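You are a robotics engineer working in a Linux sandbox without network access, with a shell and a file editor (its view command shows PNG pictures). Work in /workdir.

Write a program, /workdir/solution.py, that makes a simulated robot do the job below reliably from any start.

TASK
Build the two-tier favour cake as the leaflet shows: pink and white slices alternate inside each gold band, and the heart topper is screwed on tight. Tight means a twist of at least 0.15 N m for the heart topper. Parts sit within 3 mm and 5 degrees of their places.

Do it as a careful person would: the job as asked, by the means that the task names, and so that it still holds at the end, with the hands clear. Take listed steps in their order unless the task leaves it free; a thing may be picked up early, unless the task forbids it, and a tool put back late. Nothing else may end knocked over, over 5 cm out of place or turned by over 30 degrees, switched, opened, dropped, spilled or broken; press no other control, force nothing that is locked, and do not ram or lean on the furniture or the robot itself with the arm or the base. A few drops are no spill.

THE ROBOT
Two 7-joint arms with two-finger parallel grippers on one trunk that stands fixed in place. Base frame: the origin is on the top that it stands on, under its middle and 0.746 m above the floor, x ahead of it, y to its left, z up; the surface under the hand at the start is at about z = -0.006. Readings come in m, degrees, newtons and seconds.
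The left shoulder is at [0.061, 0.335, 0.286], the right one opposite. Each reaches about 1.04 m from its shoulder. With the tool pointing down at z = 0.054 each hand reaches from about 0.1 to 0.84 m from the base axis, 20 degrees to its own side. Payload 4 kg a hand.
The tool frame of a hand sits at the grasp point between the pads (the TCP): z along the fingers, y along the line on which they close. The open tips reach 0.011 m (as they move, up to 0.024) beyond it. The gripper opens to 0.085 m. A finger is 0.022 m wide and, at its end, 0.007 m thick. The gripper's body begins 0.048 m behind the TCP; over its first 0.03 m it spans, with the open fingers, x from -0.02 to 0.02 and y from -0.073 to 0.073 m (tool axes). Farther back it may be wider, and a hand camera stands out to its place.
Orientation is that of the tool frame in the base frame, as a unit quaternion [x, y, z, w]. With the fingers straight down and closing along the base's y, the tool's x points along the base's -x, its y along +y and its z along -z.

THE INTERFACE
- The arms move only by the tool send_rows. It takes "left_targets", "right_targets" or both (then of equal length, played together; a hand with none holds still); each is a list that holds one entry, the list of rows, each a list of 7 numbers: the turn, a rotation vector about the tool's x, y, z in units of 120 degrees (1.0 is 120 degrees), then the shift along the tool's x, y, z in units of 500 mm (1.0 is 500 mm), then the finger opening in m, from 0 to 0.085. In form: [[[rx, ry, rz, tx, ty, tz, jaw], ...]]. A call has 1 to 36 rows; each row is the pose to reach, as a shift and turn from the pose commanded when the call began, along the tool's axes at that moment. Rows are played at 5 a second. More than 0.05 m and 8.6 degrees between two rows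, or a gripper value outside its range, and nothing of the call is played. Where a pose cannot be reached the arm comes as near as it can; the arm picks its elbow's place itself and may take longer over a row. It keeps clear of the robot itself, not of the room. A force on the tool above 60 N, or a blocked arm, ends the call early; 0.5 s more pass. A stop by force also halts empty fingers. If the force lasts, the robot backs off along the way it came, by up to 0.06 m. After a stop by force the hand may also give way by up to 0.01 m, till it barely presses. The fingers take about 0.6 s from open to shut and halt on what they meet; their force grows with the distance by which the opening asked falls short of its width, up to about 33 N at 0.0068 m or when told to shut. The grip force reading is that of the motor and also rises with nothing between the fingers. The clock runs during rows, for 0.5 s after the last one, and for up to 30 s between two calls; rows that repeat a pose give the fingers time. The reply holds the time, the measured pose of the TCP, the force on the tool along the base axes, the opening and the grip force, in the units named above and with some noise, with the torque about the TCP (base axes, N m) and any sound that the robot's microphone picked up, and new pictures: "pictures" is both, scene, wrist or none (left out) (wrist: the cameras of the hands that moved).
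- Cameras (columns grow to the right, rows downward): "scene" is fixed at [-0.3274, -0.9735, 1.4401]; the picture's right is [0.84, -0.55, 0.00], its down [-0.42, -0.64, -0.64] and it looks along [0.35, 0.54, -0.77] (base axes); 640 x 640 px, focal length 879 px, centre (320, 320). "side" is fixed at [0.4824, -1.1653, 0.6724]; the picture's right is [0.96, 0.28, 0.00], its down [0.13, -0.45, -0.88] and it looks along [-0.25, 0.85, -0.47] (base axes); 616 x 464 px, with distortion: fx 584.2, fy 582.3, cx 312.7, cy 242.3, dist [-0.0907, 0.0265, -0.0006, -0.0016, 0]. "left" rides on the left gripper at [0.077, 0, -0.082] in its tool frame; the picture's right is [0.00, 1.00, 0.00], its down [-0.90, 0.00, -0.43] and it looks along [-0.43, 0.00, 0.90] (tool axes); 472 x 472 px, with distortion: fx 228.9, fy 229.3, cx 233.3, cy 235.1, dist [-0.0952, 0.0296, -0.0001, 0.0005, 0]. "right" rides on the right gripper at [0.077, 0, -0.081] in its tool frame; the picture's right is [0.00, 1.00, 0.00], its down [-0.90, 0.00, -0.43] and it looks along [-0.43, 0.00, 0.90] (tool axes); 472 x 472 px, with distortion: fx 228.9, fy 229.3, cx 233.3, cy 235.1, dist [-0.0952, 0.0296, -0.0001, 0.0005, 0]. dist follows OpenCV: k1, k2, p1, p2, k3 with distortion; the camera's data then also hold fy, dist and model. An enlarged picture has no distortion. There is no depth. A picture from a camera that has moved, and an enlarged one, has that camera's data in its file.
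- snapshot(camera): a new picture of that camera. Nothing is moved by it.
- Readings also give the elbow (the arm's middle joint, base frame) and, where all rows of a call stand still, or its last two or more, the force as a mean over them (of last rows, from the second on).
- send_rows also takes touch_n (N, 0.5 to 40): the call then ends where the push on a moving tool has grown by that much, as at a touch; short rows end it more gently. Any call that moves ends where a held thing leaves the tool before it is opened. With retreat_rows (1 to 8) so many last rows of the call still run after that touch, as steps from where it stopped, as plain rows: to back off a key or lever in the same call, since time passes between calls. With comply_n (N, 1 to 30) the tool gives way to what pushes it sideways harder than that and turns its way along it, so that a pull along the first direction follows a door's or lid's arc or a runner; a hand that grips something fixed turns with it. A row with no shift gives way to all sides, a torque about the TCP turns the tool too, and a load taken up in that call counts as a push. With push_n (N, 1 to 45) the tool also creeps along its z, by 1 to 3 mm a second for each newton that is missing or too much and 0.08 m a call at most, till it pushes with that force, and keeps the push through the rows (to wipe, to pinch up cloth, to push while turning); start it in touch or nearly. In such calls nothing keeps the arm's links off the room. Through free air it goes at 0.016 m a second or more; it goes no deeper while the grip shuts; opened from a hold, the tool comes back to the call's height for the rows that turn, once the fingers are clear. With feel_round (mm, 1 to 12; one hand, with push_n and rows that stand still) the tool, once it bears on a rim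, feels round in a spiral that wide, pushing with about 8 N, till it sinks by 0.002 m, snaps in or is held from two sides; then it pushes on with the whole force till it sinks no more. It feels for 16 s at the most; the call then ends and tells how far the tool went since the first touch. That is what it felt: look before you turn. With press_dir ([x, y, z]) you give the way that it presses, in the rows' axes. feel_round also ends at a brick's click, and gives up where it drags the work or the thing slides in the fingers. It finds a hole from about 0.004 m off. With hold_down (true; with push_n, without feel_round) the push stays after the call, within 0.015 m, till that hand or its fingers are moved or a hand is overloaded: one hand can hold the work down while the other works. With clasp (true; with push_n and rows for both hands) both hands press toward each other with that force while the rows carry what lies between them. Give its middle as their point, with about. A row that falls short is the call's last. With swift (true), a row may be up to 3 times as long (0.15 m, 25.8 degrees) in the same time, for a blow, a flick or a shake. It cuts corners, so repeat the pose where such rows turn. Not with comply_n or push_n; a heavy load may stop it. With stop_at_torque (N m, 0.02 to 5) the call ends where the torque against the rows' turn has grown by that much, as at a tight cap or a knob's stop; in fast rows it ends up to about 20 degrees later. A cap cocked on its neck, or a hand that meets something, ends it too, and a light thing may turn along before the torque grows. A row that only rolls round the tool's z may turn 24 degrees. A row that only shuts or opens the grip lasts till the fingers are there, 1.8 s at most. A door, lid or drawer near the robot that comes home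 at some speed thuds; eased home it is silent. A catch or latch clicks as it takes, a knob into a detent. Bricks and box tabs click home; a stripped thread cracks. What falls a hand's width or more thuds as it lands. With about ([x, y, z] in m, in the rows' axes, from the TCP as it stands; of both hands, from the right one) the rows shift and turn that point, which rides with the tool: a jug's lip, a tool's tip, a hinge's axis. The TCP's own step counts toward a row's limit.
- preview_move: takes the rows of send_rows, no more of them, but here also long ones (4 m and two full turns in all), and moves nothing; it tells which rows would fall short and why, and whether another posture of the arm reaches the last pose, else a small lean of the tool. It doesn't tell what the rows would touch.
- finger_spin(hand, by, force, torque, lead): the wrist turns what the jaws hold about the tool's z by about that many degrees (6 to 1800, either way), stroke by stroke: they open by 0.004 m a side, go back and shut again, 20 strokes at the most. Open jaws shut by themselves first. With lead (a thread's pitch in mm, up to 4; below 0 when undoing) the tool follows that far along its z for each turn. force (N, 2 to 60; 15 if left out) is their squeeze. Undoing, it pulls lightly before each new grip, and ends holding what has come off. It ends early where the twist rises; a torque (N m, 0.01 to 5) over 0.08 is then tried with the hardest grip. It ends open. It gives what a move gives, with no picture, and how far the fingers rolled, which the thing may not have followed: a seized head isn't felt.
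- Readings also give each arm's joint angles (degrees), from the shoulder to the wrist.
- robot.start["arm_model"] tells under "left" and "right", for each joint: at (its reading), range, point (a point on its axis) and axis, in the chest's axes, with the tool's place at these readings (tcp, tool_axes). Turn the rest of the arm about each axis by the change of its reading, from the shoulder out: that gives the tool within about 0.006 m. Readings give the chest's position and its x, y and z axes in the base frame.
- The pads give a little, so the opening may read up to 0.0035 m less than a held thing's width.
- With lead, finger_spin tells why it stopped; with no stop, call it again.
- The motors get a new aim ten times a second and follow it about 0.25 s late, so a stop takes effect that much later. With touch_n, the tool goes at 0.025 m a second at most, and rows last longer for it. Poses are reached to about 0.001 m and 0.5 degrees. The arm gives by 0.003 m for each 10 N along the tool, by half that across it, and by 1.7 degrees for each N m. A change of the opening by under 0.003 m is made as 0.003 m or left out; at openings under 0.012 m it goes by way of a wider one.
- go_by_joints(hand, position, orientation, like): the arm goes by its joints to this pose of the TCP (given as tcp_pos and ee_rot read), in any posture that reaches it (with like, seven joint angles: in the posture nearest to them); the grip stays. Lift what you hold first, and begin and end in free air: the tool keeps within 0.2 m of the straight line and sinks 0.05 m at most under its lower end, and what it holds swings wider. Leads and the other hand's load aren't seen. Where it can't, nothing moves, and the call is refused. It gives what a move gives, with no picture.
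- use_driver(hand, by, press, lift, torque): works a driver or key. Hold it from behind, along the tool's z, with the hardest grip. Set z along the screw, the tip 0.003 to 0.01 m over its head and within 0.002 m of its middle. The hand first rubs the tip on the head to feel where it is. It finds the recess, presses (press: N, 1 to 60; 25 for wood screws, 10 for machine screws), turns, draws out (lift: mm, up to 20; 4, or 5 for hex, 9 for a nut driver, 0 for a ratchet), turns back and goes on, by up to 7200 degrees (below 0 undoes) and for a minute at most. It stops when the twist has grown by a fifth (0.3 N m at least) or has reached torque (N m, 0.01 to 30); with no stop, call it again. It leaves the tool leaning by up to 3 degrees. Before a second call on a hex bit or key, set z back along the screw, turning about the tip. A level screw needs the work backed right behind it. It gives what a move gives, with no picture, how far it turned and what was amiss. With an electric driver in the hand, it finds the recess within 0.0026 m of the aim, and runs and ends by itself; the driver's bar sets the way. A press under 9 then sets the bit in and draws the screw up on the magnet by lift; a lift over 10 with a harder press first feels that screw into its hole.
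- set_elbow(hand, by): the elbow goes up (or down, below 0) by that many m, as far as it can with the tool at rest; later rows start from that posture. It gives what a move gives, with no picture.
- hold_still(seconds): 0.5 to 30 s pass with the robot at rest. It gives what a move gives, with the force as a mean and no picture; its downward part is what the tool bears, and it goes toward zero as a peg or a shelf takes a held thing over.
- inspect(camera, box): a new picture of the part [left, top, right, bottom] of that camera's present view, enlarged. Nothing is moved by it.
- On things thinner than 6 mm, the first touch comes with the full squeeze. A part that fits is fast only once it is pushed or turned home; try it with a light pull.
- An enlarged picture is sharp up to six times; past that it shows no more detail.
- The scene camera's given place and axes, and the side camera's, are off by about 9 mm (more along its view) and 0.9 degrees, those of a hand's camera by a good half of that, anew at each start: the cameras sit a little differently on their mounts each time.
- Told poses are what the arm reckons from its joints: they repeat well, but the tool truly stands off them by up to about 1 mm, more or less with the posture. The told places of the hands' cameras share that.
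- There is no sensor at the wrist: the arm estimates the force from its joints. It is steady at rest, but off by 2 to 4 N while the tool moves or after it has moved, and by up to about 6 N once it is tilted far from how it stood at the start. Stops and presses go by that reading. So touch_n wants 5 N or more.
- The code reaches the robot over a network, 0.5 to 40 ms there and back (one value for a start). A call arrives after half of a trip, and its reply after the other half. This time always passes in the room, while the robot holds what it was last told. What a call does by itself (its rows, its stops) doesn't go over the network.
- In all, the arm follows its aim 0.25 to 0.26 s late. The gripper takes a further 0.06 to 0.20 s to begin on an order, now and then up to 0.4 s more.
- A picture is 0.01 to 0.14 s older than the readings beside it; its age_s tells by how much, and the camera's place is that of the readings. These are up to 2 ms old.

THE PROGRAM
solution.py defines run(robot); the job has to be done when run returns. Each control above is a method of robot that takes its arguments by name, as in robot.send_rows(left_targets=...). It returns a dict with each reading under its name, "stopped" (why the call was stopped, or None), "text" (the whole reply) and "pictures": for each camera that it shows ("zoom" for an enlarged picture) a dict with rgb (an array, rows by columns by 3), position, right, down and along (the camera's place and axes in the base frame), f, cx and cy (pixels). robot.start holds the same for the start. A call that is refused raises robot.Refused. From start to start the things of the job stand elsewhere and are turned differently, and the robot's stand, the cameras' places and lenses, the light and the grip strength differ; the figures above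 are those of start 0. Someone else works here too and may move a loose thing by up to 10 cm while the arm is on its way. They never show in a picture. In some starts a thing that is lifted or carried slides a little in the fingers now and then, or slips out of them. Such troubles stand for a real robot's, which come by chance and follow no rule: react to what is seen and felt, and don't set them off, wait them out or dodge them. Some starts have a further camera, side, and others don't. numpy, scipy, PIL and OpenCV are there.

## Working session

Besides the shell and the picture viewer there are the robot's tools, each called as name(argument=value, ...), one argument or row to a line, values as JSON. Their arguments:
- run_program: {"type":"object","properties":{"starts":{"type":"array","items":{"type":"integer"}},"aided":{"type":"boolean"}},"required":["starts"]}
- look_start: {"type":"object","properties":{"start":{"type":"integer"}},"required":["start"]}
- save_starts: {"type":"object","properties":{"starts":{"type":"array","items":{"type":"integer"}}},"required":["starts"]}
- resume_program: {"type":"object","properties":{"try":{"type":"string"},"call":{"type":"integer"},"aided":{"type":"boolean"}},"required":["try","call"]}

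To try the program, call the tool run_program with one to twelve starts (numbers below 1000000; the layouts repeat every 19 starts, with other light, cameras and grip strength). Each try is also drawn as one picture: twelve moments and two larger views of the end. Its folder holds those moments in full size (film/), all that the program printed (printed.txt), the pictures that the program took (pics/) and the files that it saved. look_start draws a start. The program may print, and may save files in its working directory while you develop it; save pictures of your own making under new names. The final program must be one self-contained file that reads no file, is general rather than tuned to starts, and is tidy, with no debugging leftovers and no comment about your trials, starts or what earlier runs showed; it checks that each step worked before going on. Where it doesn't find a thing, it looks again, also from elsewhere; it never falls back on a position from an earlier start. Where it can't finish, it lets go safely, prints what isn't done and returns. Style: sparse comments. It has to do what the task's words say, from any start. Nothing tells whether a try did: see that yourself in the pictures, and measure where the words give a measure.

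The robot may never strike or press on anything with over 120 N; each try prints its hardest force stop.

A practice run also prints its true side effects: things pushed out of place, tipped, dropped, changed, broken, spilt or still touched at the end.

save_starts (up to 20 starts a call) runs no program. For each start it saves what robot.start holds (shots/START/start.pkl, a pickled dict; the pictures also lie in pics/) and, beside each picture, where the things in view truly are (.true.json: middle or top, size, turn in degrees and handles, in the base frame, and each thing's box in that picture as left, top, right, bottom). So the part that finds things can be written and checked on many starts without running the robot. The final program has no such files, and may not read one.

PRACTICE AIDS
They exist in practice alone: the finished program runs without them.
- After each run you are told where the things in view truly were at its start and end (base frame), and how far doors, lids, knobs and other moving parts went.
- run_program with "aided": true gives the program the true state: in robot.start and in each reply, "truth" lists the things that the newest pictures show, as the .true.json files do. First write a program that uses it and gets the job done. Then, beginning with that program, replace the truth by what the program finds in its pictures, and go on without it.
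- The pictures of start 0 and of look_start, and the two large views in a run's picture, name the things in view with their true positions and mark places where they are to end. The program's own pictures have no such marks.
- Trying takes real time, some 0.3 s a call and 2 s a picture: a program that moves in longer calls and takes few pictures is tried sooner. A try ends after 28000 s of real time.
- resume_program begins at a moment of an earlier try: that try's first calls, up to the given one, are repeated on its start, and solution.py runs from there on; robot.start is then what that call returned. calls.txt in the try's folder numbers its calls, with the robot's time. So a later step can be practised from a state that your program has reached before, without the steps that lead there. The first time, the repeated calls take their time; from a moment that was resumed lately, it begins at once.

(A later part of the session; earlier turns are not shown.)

run_program(
  starts=[2,3,4,5,6,7,9,12,13,17],
)

```text
start 2: the program ran to its end; ended at 52 s after 32 calls; force stops 0; side effects: none; picture: runs/008_start2/film.png
truly, at the start (base frame, m): cake board middle [0.255, 0.029, 0.074], turned -84.0 degrees; long white pillar middle [0.464, -0.319, 0.03], turned -108.0 degrees; large gold band middle [0.416, -0.174, 0.007], turned -91.0 degrees; silver tier plate middle [0.451, 0.151, 0.009], turned -83.0 degrees; short pink pillar middle [0.383, -0.296, 0.015], turned -64.0 degrees; small gold band middle [0.402, -0.191, 0.006], turned -87.0 degrees; large pink cake slice middle [0.168, 0.178, 0.026], turned -103.0 degrees; large white cake slice middle [0.195, 0.398, 0.026], turned -78.0 degrees; large pink cake slice middle [0.205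, 0.287, 0.026], turned -87.0 degrees; large white cake slice middle [0.304, 0.181, 0.026], turned -93.0 degrees; large pink cake slice middle [0.3, 0.405, 0.026], turned -100.0 degrees; large white cake slice middle [0.293, 0.267, 0.026], turned -83.0 degrees; large pink cake slice middle [0.424, 0.279, 0.026], turned -81.0 degrees; large white cake slice middle [0.407, 0.381, 0.026], turned -64.0 degrees; small pink cake slice middle [0.131, -0.172, 0.021], turned -59.0 degrees; small white cake slice middle [0.102, -0.017, 0.021], turned -81.0 degrees
truly, at the end (base frame, m): cake board middle [0.255, 0.029, 0.074], turned -84.0 degrees; long white pillar middle [0.464, -0.319, 0.03], turned -108.0 degrees; large gold band middle [0.416, -0.174, 0.007], turned -91.0 degrees; silver tier plate middle [0.451, 0.151, 0.009], turned -83.0 degrees; short pink pillar middle [0.383, -0.296, 0.015], turned -64.0 degrees; small gold band middle [0.402, -0.191, 0.006], turned -87.0 degrees; large pink cake slice middle [0.168, 0.178, 0.026], turned -103.0 degrees; large white cake slice middle [0.195, 0.398, 0.026], turned -78.0 degrees; large pink cake slice middle [0.205, 0.287, 0.026], turned -87.0 degrees; large white cake slice middle [0.304, 0.181, 0.026], turned -93.0 degrees; large pink cake slice middle [0.3, 0.405, 0.026], turned -100.0 degrees; large white cake slice middle [0.293, 0.267, 0.026], turned -83.0 degrees; large pink cake slice middle [0.424, 0.279, 0.026], turned -81.0 degrees; large white cake slice middle [0.407, 0.381, 0.026], turned -64.0 degrees; small pink cake slice middle [0.131, -0.172, 0.021], turned -59.0 degrees; small white cake slice middle [0.102, -0.017, 0.021], turned -81.0 degrees

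start 3: the program ran to its end; ended at 52 s after 32 calls; force stops 0; side effects: none; picture: runs/008_start3/film.png
truly, at the start (base frame, m): cake board middle [0.279, 0.075, 0.068], turned -100.0 degrees; long white pillar middle [0.335, -0.258, 0.024], turned -107.0 degrees; large gold band middle [0.389, -0.15, 0.001], turned -98.0 degrees; silver tier plate middle [0.468, 0.167, 0.002], turned -98.0 degrees; short pink pillar middle [0.137, -0.254, 0.009], turned -127.0 degrees; small gold band middle [0.382, -0.165, 0.0], turned -106.0 degrees; large pink cake slice middle [0.127, 0.204, 0.02], turned -101.0 degrees; large white cake slice middle [0.269, 0.423, 0.02], turned -68.0 degrees; large pink cake slice middle [0.202, 0.32, 0.02], turned -132.0 degrees; large white cake slice middle [0.319, 0.219, 0.02], turned -86.0 degrees; large pink cake slice middle [0.377, 0.417, 0.02], turned -92.0 degrees; large white cake slice middle [0.335, 0.314, 0.02], turned -74.0 degrees; large pink cake slice middle [0.45, 0.296, 0.02], turned -84.0 degrees; large white cake slice middle [0.495, 0.376, 0.02], turned -94.0 degrees; small pink cake slice middle [0.077, -0.102, 0.015], turned -102.0 degrees; small white cake slice middle [0.092, 0.028, 0.015], turned -104.0 degrees
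truly, at the end (base frame, m): cake board middle [0.279, 0.075, 0.068], turned -100.0 degrees; long white pillar middle [0.335, -0.258, 0.024], turned -107.0 degrees; large gold band middle [0.389, -0.15, 0.001], turned -98.0 degrees; silver tier plate middle [0.468, 0.167, 0.002], turned -98.0 degrees; short pink pillar middle [0.137, -0.254, 0.009], turned -127.0 degrees; small gold band middle [0.382, -0.165, 0.0], turned -106.0 degrees; large pink cake slice middle [0.127, 0.204, 0.02], turned -101.0 degrees; large white cake slice middle [0.269, 0.423, 0.02], turned -68.0 degrees; large pink cake slice middle [0.202, 0.32, 0.02], turned -132.0 degrees; large white cake slice middle [0.319, 0.219, 0.02], turned -86.0 degrees; large pink cake slice middle [0.377, 0.417, 0.02], turned -92.0 degrees; large white cake slice middle [0.335, 0.314, 0.02], turned -74.0 degrees; large pink cake slice middle [0.45, 0.296, 0.02], turned -84.0 degrees; large white cake slice middle [0.495, 0.376, 0.02], turned -94.0 degrees; small pink cake slice middle [0.077, -0.102, 0.015], turned -102.0 degrees; small white cake slice middle [0.092, 0.028, 0.015], turned -104.0 degrees

start 4: the program ran to its end; ended at 51 s after 32 calls; force stops 0; side effects: none; picture: runs/008_start4/film.png
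truly, at the start (base frame, m): cake board middle [0.229, -0.106, 0.071], turned -79.0 degrees; long white pillar middle [0.436, -0.45, 0.027], turned -79.0 degrees; large gold band middle [0.436, -0.29, 0.004], turned -77.0 degrees; silver tier plate middle [0.4, 0.007, 0.005], turned -86.0 degrees; short pink pillar middle [0.324, -0.497, 0.012], turned -65.0 degrees; small gold band middle [0.421, -0.297, 0.003], turned -63.0 degrees; large pink cake slice middle [0.136, 0.029, 0.023], turned -76.0 degrees; large white cake slice middle [0.085, 0.218, 0.023], turned -68.0 degrees; large pink cake slice middle [0.125, 0.135, 0.023], turned -82.0 degrees; large white cake slice middle [0.239, 0.05, 0.023], turned -74.0 degrees; large pink cake slice middle [0.212, 0.263, 0.023], turned -60.0 degrees; large white cake slice middle [0.227, 0.165, 0.023], turned -80.0 degrees; large pink cake slice middle [0.345, 0.147, 0.023], turned -81.0 degrees; large white cake slice middle [0.306, 0.257, 0.023], turned -77.0 degrees; small pink cake slice middle [0.196, -0.345, 0.018], turned -77.0 degrees; small white cake slice middle [0.217, -0.251, 0.018], turned -74.0 degrees
truly, at the end (base frame, m): cake board middle [0.229, -0.106, 0.071], turned -79.0 degrees; long white pillar middle [0.436, -0.45, 0.027], turned -79.0 degrees; large gold band middle [0.436, -0.29, 0.004], turned -77.0 degrees; silver tier plate middle [0.4, 0.007, 0.005], turned -86.0 degrees; short pink pillar middle [0.324, -0.497, 0.012], turned -65.0 degrees; small gold band middle [0.421, -0.297, 0.003], turned -63.0 degrees; large pink cake slice middle [0.136, 0.029, 0.023], turned -76.0 degrees; large white cake slice middle [0.085, 0.218, 0.023], turned -68.0 degrees; large pink cake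 slice middle [0.125, 0.135, 0.023], turned -82.0 degrees; large white cake slice middle [0.239, 0.05, 0.023], turned -74.0 degrees; large pink cake slice middle [0.212, 0.263, 0.023], turned -60.0 degrees; large white cake slice middle [0.227, 0.165, 0.023], turned -80.0 degrees; large pink cake slice middle [0.345, 0.147, 0.023], turned -81.0 degrees; large white cake slice middle [0.306, 0.257, 0.023], turned -77.0 degrees; small pink cake slice middle [0.196, -0.345, 0.018], turned -77.0 degrees; small white cake slice middle [0.217, -0.251, 0.018], turned -74.0 degrees

start 5: the program ran to its end; ended at 50 s after 32 calls; force stops 0; side effects: none; picture: runs/008_start5/film.png
truly, at the start (base frame, m): cake board middle [0.279, -0.092, 0.069], turned -81.0 degrees; long white pillar middle [0.362, -0.506, 0.026], turned -77.0 degrees; large gold band middle [0.442, -0.294, 0.003], turned -85.0 degrees; silver tier plate middle [0.446, 0.032, 0.004], turned -85.0 degrees; short pink pillar middle [0.238, -0.443, 0.011], turned -69.0 degrees; small gold band middle [0.443, -0.283, 0.002], turned -84.0 degrees; large pink cake slice middle [0.114, -0.033, 0.022], turned -94.0 degrees; large white cake slice middle [0.108, 0.173, 0.022], turned -87.0 degrees; large pink cake slice middle [0.199, 0.135, 0.022], turned -84.0 degrees; large white cake slice middle [0.317, 0.07, 0.022], turned -84.0 degrees; large pink cake slice middle [0.279, 0.271, 0.022], turned -97.0 degrees; large white cake slice middle [0.307, 0.156, 0.022], turned -103.0 degrees; large pink cake slice middle [0.407, 0.143, 0.022], turned -84.0 degrees; large white cake slice middle [0.372, 0.271, 0.022], turned -86.0 degrees; small pink cake slice middle [0.149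, -0.267, 0.017], turned -69.0 degrees; small white cake slice middle [0.118, -0.163, 0.017], turned -106.0 degrees
truly, at the end (base frame, m): cake board middle [0.279, -0.092, 0.069], turned -81.0 degrees; long white pillar middle [0.362, -0.506, 0.026], turned -77.0 degrees; large gold band middle [0.442, -0.294, 0.003], turned -85.0 degrees; silver tier plate middle [0.446, 0.032, 0.004], turned -85.0 degrees; short pink pillar middle [0.238, -0.443, 0.011], turned -69.0 degrees; small gold band middle [0.443, -0.283, 0.002], turned -84.0 degrees; large pink cake slice middle [0.114, -0.033, 0.022], turned -94.0 degrees; large white cake slice middle [0.108, 0.173, 0.022], turned -87.0 degrees; large pink cake slice middle [0.199, 0.135, 0.022], turned -84.0 degrees; large white cake slice middle [0.317, 0.07, 0.022], turned -84.0 degrees; large pink cake slice middle [0.279, 0.271, 0.022], turned -97.0 degrees; large white cake slice middle [0.307, 0.156, 0.022], turned -103.0 degrees; large pink cake slice middle [0.407, 0.143, 0.022], turned -84.0 degrees; large white cake slice middle [0.372, 0.271, 0.022], turned -86.0 degrees; small pink cake slice middle [0.149, -0.267, 0.017], turned -69.0 degrees; small white cake slice middle [0.118, -0.163, 0.017], turned -106.0 degrees

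start 6: the program ran to its end; ended at 51 s after 32 calls; force stops 0; side effects: none; picture: runs/008_start6/film.png
truly, at the start (base frame, m): cake board middle [0.286, 0.047, 0.073], turned -100.0 degrees; long white pillar middle [0.287, -0.355, 0.03], turned -65.0 degrees; large gold band middle [0.379, -0.188, 0.007], turned -100.0 degrees; silver tier plate middle [0.472, 0.103, 0.008], turned -102.0 degrees; short pink pillar middle [0.154, -0.339, 0.015], turned -76.0 degrees; small gold band middle [0.363, -0.204, 0.006], turned -92.0 degrees; large pink cake slice middle [0.22, 0.202, 0.026], turned -102.0 degrees; large white cake slice middle [0.188, 0.419, 0.026], turned -77.0 degrees; large pink cake slice middle [0.263, 0.314, 0.026], turned -100.0 degrees; large white cake slice middle [0.36, 0.186, 0.026], turned -105.0 degrees; large pink cake slice middle [0.385, 0.395, 0.026], turned -67.0 degrees; large white cake slice middle [0.348, 0.274, 0.026], turned -102.0 degrees; large pink cake slice middle [0.448, 0.259, 0.026], turned -109.0 degrees; large white cake slice middle [0.496, 0.348, 0.026], turned -126.0 degrees; small pink cake slice middle [0.185, -0.154, 0.021], turned -101.0 degrees; small white cake slice middle [0.098, 0.037, 0.021], turned -64.0 degrees
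truly, at the end (base frame, m): cake board middle [0.286, 0.047, 0.073], turned -100.0 degrees; long white pillar middle [0.287, -0.355, 0.03], turned -65.0 degrees; large gold band middle [0.379, -0.188, 0.007], turned -100.0 degrees; silver tier plate middle [0.472, 0.103, 0.008], turned -102.0 degrees; short pink pillar middle [0.154, -0.339, 0.015], turned -76.0 degrees; small gold band middle [0.363, -0.204, 0.006], turned -92.0 degrees; large pink cake slice middle [0.22, 0.202, 0.026], turned -102.0 degrees; large white cake slice middle [0.188, 0.419, 0.026], turned -77.0 degrees; large pink cake slice middle [0.263, 0.314, 0.026], turned -100.0 degrees; large white cake slice middle [0.36, 0.186, 0.026], turned -105.0 degrees; large pink cake slice middle [0.385, 0.395, 0.026], turned -67.0 degrees; large white cake slice middle [0.348, 0.274, 0.026], turned -102.0 degrees; large pink cake slice middle [0.448, 0.259, 0.026], turned -109.0 degrees; large white cake slice middle [0.496, 0.348, 0.026], turned -126.0 degrees; small pink cake slice middle [0.185, -0.154, 0.021], turned -101.0 degrees; small white cake slice middle [0.098, 0.037, 0.021], turned -64.0 degrees

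start 7: the program ran to its end; ended at 53 s after 32 calls; force stops 0; side effects: none; picture: runs/008_start7/film.png
truly, at the start (base frame, m): cake board middle [0.258, 0.055, 0.07], turned -100.0 degrees; long white pillar middle [0.333, -0.321, 0.026], turned -60.0 degrees; large gold band middle [0.385, -0.165, 0.003], turned -100.0 degrees; silver tier plate middle [0.453, 0.085, 0.005], turned -102.0 degrees; short pink pillar middle [0.186, -0.347, 0.011], turned -64.0 degrees; small gold band middle [0.392, -0.159, 0.002], turned -106.0 degrees; large pink cake slice middle [0.257, 0.21, 0.022], turned -97.0 degrees; large white cake slice middle [0.166, 0.359, 0.022], turned -79.0 degrees; large pink cake slice middle [0.272, 0.312, 0.022], turned -117.0 degrees; large white cake slice middle [0.342, 0.184, 0.022], turned -100.0 degrees; large pink cake slice middle [0.36, 0.408, 0.022], turned -94.0 degrees; large white cake slice middle [0.362, 0.277, 0.022], turned -99.0 degrees; large pink cake slice middle [0.459, 0.21, 0.022], turned -104.0 degrees; large white cake slice middle [0.459, 0.373, 0.022], turned -69.0 degrees; small pink cake slice middle [0.08, -0.093, 0.017], turned -129.0 degrees; small white cake slice middle [0.119, 0.024, 0.017], turned -107.0 degrees
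truly, at the end (base frame, m): cake board middle [0.258, 0.055, 0.07], turned -100.0 degrees; long white pillar middle [0.333, -0.321, 0.026], turned -60.0 degrees; large gold band middle [0.385, -0.165, 0.003], turned -100.0 degrees; silver tier plate middle [0.453, 0.085, 0.005], turned -102.0 degrees; short pink pillar middle [0.186, -0.347, 0.011], turned -64.0 degrees; small gold band middle [0.392, -0.159, 0.002], turned -106.0 degrees; large pink cake slice middle [0.257, 0.21, 0.022], turned -97.0 degrees; large white cake slice middle [0.166, 0.359, 0.022], turned -79.0 degrees; large pink cake slice middle [0.272, 0.312, 0.022], turned -117.0 degrees; large white cake slice middle [0.342, 0.184, 0.022], turned -100.0 degrees; large pink cake slice middle [0.36, 0.408, 0.022], turned -94.0 degrees; large white cake slice middle [0.362, 0.277, 0.022], turned -99.0 degrees; large pink cake slice middle [0.459, 0.21, 0.022], turned -104.0 degrees; large white cake slice middle [0.459, 0.373, 0.022], turned -69.0 degrees; small pink cake slice middle [0.08, -0.093, 0.017], turned -129.0 degrees; small white cake slice middle [0.119, 0.024, 0.017], turned -107.0 degrees

start 9: the program ran to its end; ended at 51 s after 32 calls; force stops 0; side effects: none; picture: runs/008_start9/film.png
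truly, at the start (base frame, m): cake board middle [0.26, 0.06, 0.073], turned -95.0 degrees; long white pillar middle [0.357, -0.286, 0.03], turned -109.0 degrees; large gold band middle [0.396, -0.157, 0.007], turned -94.0 degrees; silver tier plate middle [0.439, 0.062, 0.008], turned -94.0 degrees; short pink pillar middle [0.298, -0.341, 0.015], turned -98.0 degrees; small gold band middle [0.383, -0.173, 0.006], turned -101.0 degrees; large pink cake slice middle [0.112, 0.168, 0.026], turned -76.0 degrees; large white cake slice middle [0.177, 0.436, 0.026], turned -69.0 degrees; large pink cake slice middle [0.221, 0.244, 0.026], turned -72.0 degrees; large white cake slice middle [0.426, 0.199, 0.026], turned -106.0 degrees; large pink cake slice middle [0.306, 0.426, 0.026], turned -86.0 degrees; large white cake slice middle [0.291, 0.338, 0.026], turned -88.0 degrees; large pink cake slice middle [0.426, 0.283, 0.026], turned -96.0 degrees; large white cake slice middle [0.395, 0.401, 0.026], turned -101.0 degrees; small pink cake slice middle [0.134, -0.126, 0.021], turned -99.0 degrees; small white cake slice middle [0.106, 0.025, 0.021], turned -67.0 degrees
truly, at the end (base frame, m): cake board middle [0.26, 0.06, 0.073], turned -95.0 degrees; long white pillar middle [0.357, -0.286, 0.03], turned -109.0 degrees; large gold band middle [0.396, -0.157, 0.007], turned -94.0 degrees; silver tier plate middle [0.439, 0.062, 0.008], turned -94.0 degrees; short pink pillar middle [0.298, -0.341, 0.015], turned -98.0 degrees; small gold band middle [0.383, -0.173, 0.006], turned -101.0 degrees; large pink cake slice middle [0.112, 0.168, 0.026], turned -76.0 degrees; large white cake slice middle [0.177, 0.436, 0.026], turned -69.0 degrees; large pink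 cake slice middle [0.221, 0.244, 0.026], turned -72.0 degrees; large white cake slice middle [0.426, 0.199, 0.026], turned -106.0 degrees; large pink cake slice middle [0.306, 0.426, 0.026], turned -86.0 degrees; large white cake slice middle [0.291, 0.338, 0.026], turned -88.0 degrees; large pink cake slice middle [0.426, 0.283, 0.026], turned -96.0 degrees; large white cake slice middle [0.395, 0.401, 0.026], turned -101.0 degrees; small pink cake slice middle [0.134, -0.126, 0.021], turned -99.0 degrees; small white cake slice middle [0.106, 0.025, 0.021], turned -67.0 degrees

start 12: the program ran to its end; ended at 51 s after 32 calls; force stops 0; side effects: none; picture: runs/008_start12/film.png
truly, at the start (base frame, m): cake board middle [0.278, -0.06, 0.067], turned -83.0 degrees; long white pillar middle [0.423, -0.381, 0.023], turned -113.0 degrees; large gold band middle [0.437, -0.256, 0.0], turned -83.0 degrees; silver tier plate middle [0.43, 0.071, 0.002], turned -83.0 degrees; short pink pillar middle [0.25, -0.42, 0.008], turned -76.0 degrees; small gold band middle [0.446, -0.233, -0.001], turned -81.0 degrees; large pink cake slice middle [0.115, 0.023, 0.019], turned -90.0 degrees; large white cake slice middle [0.089, 0.143, 0.019], turned -96.0 degrees; large pink cake slice middle [0.186, 0.154, 0.019], turned -99.0 degrees; large white cake slice middle [0.308, 0.09, 0.019], turned -90.0 degrees; large pink cake slice middle [0.188, 0.306, 0.019], turned -81.0 degrees; large white cake slice middle [0.279, 0.212, 0.019], turned -77.0 degrees; large pink cake slice middle [0.379, 0.193, 0.019], turned -87.0 degrees; large white cake slice middle [0.374, 0.314, 0.019], turned -87.0 degrees; small pink cake slice middle [0.144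, -0.238, 0.014], turned -102.0 degrees; small white cake slice middle [0.231, -0.224, 0.014], turned -82.0 degrees
truly, at the end (base frame, m): cake board middle [0.278, -0.06, 0.067], turned -83.0 degrees; long white pillar middle [0.423, -0.381, 0.023], turned -113.0 degrees; large gold band middle [0.437, -0.256, 0.0], turned -83.0 degrees; silver tier plate middle [0.43, 0.071, 0.002], turned -83.0 degrees; short pink pillar middle [0.25, -0.42, 0.008], turned -76.0 degrees; small gold band middle [0.446, -0.233, -0.001], turned -81.0 degrees; large white cake slice middle [0.089, 0.143, 0.019], turned -96.0 degrees; large pink cake slice middle [0.186, 0.154, 0.019], turned -99.0 degrees; large white cake slice middle [0.308, 0.09, 0.019], turned -90.0 degrees; large pink cake slice middle [0.188, 0.306, 0.019], turned -81.0 degrees; large white cake slice middle [0.279, 0.212, 0.019], turned -77.0 degrees; large pink cake slice middle [0.379, 0.193, 0.019], turned -87.0 degrees; large white cake slice middle [0.374, 0.314, 0.019], turned -87.0 degrees; small pink cake slice middle [0.144, -0.238, 0.014], turned -102.0 degrees; small white cake slice middle [0.231, -0.224, 0.014], turned -82.0 degrees; small pink cake slice middle [0.293, -0.197, 0.014], turned -75.0 degrees

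start 13: the program ran to its end; ended at 52 s after 32 calls; force stops 0; side effects: none; picture: runs/008_start13/film.png
truly, at the start (base frame, m): cake board middle [0.242, 0.008, 0.07], turned -86.0 degrees; long white pillar middle [0.439, -0.346, 0.026], turned -83.0 degrees; large gold band middle [0.431, -0.178, 0.003], turned -82.0 degrees; silver tier plate middle [0.421, 0.091, 0.005], turned -84.0 degrees; short pink pillar middle [0.371, -0.374, 0.011], turned -73.0 degrees; small gold band middle [0.425, -0.18, 0.002], turned -70.0 degrees; large pink cake slice middle [0.194, 0.16, 0.022], turned -81.0 degrees; large white cake slice middle [0.084, 0.198, 0.022], turned -102.0 degrees; large pink cake slice middle [0.187, 0.245, 0.022], turned -91.0 degrees; large white cake slice middle [0.284, 0.161, 0.022], turned -82.0 degrees; large pink cake slice middle [0.194, 0.335, 0.022], turned -86.0 degrees; large white cake slice middle [0.282, 0.264, 0.022], turned -88.0 degrees; large pink cake slice middle [0.433, 0.265, 0.022], turned -82.0 degrees; large white cake slice middle [0.344, 0.394, 0.022], turned -54.0 degrees; small pink cake slice middle [0.147, -0.174, 0.017], turned -101.0 degrees; small white cake slice middle [0.213, -0.149, 0.017], turned -76.0 degrees
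truly, at the end (base frame, m): cake board middle [0.242, 0.008, 0.07], turned -86.0 degrees; long white pillar middle [0.439, -0.346, 0.026], turned -83.0 degrees; large gold band middle [0.431, -0.178, 0.003], turned -82.0 degrees; silver tier plate middle [0.421, 0.091, 0.005], turned -84.0 degrees; short pink pillar middle [0.371, -0.374, 0.011], turned -73.0 degrees; small gold band middle [0.425, -0.18, 0.002], turned -70.0 degrees; large pink cake slice middle [0.194, 0.16, 0.022], turned -81.0 degrees; large white cake slice middle [0.084, 0.198, 0.022], turned -102.0 degrees; large pink cake slice middle [0.187, 0.245, 0.022], turned -91.0 degrees; large white cake slice middle [0.284, 0.161, 0.022], turned -82.0 degrees; large pink cake slice middle [0.194, 0.335, 0.022], turned -86.0 degrees; large white cake slice middle [0.282, 0.264, 0.022], turned -88.0 degrees; large pink cake slice middle [0.433, 0.265, 0.022], turned -82.0 degrees; large white cake slice middle [0.344, 0.394, 0.022], turned -54.0 degrees; small pink cake slice middle [0.147, -0.174, 0.017], turned -101.0 degrees; small white cake slice middle [0.213, -0.149, 0.017], turned -76.0 degrees

start 17: the program ran to its end; ended at 52 s after 32 calls; force stops 0; side effects: none; picture: runs/008_start17/film.png
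truly, at the start (base frame, m): cake board middle [0.215, 0.136, 0.076], turned -97.0 degrees; long white pillar middle [0.206, -0.283, 0.032], turned -115.0 degrees; large gold band middle [0.346, -0.104, 0.009], turned -96.0 degrees; silver tier plate middle [0.403, 0.186, 0.011], turned -93.0 degrees; short pink pillar middle [0.149, -0.161, 0.017], turned -114.0 degrees; small gold band middle [0.354, -0.103, 0.008], turned -98.0 degrees; large pink cake slice middle [0.171, 0.288, 0.029], turned -96.0 degrees; large white cake slice middle [0.185, 0.502, 0.029], turned -62.0 degrees; large pink cake slice middle [0.177, 0.389, 0.029], turned -99.0 degrees; large white cake slice middle [0.273, 0.274, 0.029], turned -101.0 degrees; large pink cake slice middle [0.28, 0.46, 0.029], turned -104.0 degrees; large white cake slice middle [0.298, 0.371, 0.029], turned -82.0 degrees; large pink cake slice middle [0.445, 0.307, 0.029], turned -114.0 degrees; large white cake slice middle [0.437, 0.456, 0.029], turned -101.0 degrees; small pink cake slice middle [0.155, -0.084, 0.024], turned -106.0 degrees; small white cake slice middle [0.101, -0.019, 0.024], turned -89.0 degrees
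truly, at the end (base frame, m): cake board middle [0.215, 0.136, 0.076], turned -97.0 degrees; long white pillar middle [0.206, -0.283, 0.032], turned -115.0 degrees; large gold band middle [0.346, -0.104, 0.009], turned -96.0 degrees; silver tier plate middle [0.403, 0.186, 0.011], turned -93.0 degrees; short pink pillar middle [0.149, -0.161, 0.017], turned -114.0 degrees; small gold band middle [0.354, -0.103, 0.008], turned -98.0 degrees; large pink cake slice middle [0.171, 0.288, 0.029], turned -96.0 degrees; large white cake slice middle [0.185, 0.502, 0.029], turned -62.0 degrees; large pink cake slice middle [0.177, 0.389, 0.029], turned -99.0 degrees; large white cake slice middle [0.273, 0.274, 0.029], turned -101.0 degrees; large pink cake slice middle [0.28, 0.46, 0.029], turned -104.0 degrees; large white cake slice middle [0.298, 0.371, 0.029], turned -82.0 degrees; large pink cake slice middle [0.445, 0.307, 0.029], turned -114.0 degrees; large white cake slice middle [0.437, 0.456, 0.029], turned -101.0 degrees; small pink cake slice middle [0.155, -0.084, 0.024], turned -106.0 degrees; small white cake slice middle [0.101, -0.019, 0.024], turned -89.0 degrees
```

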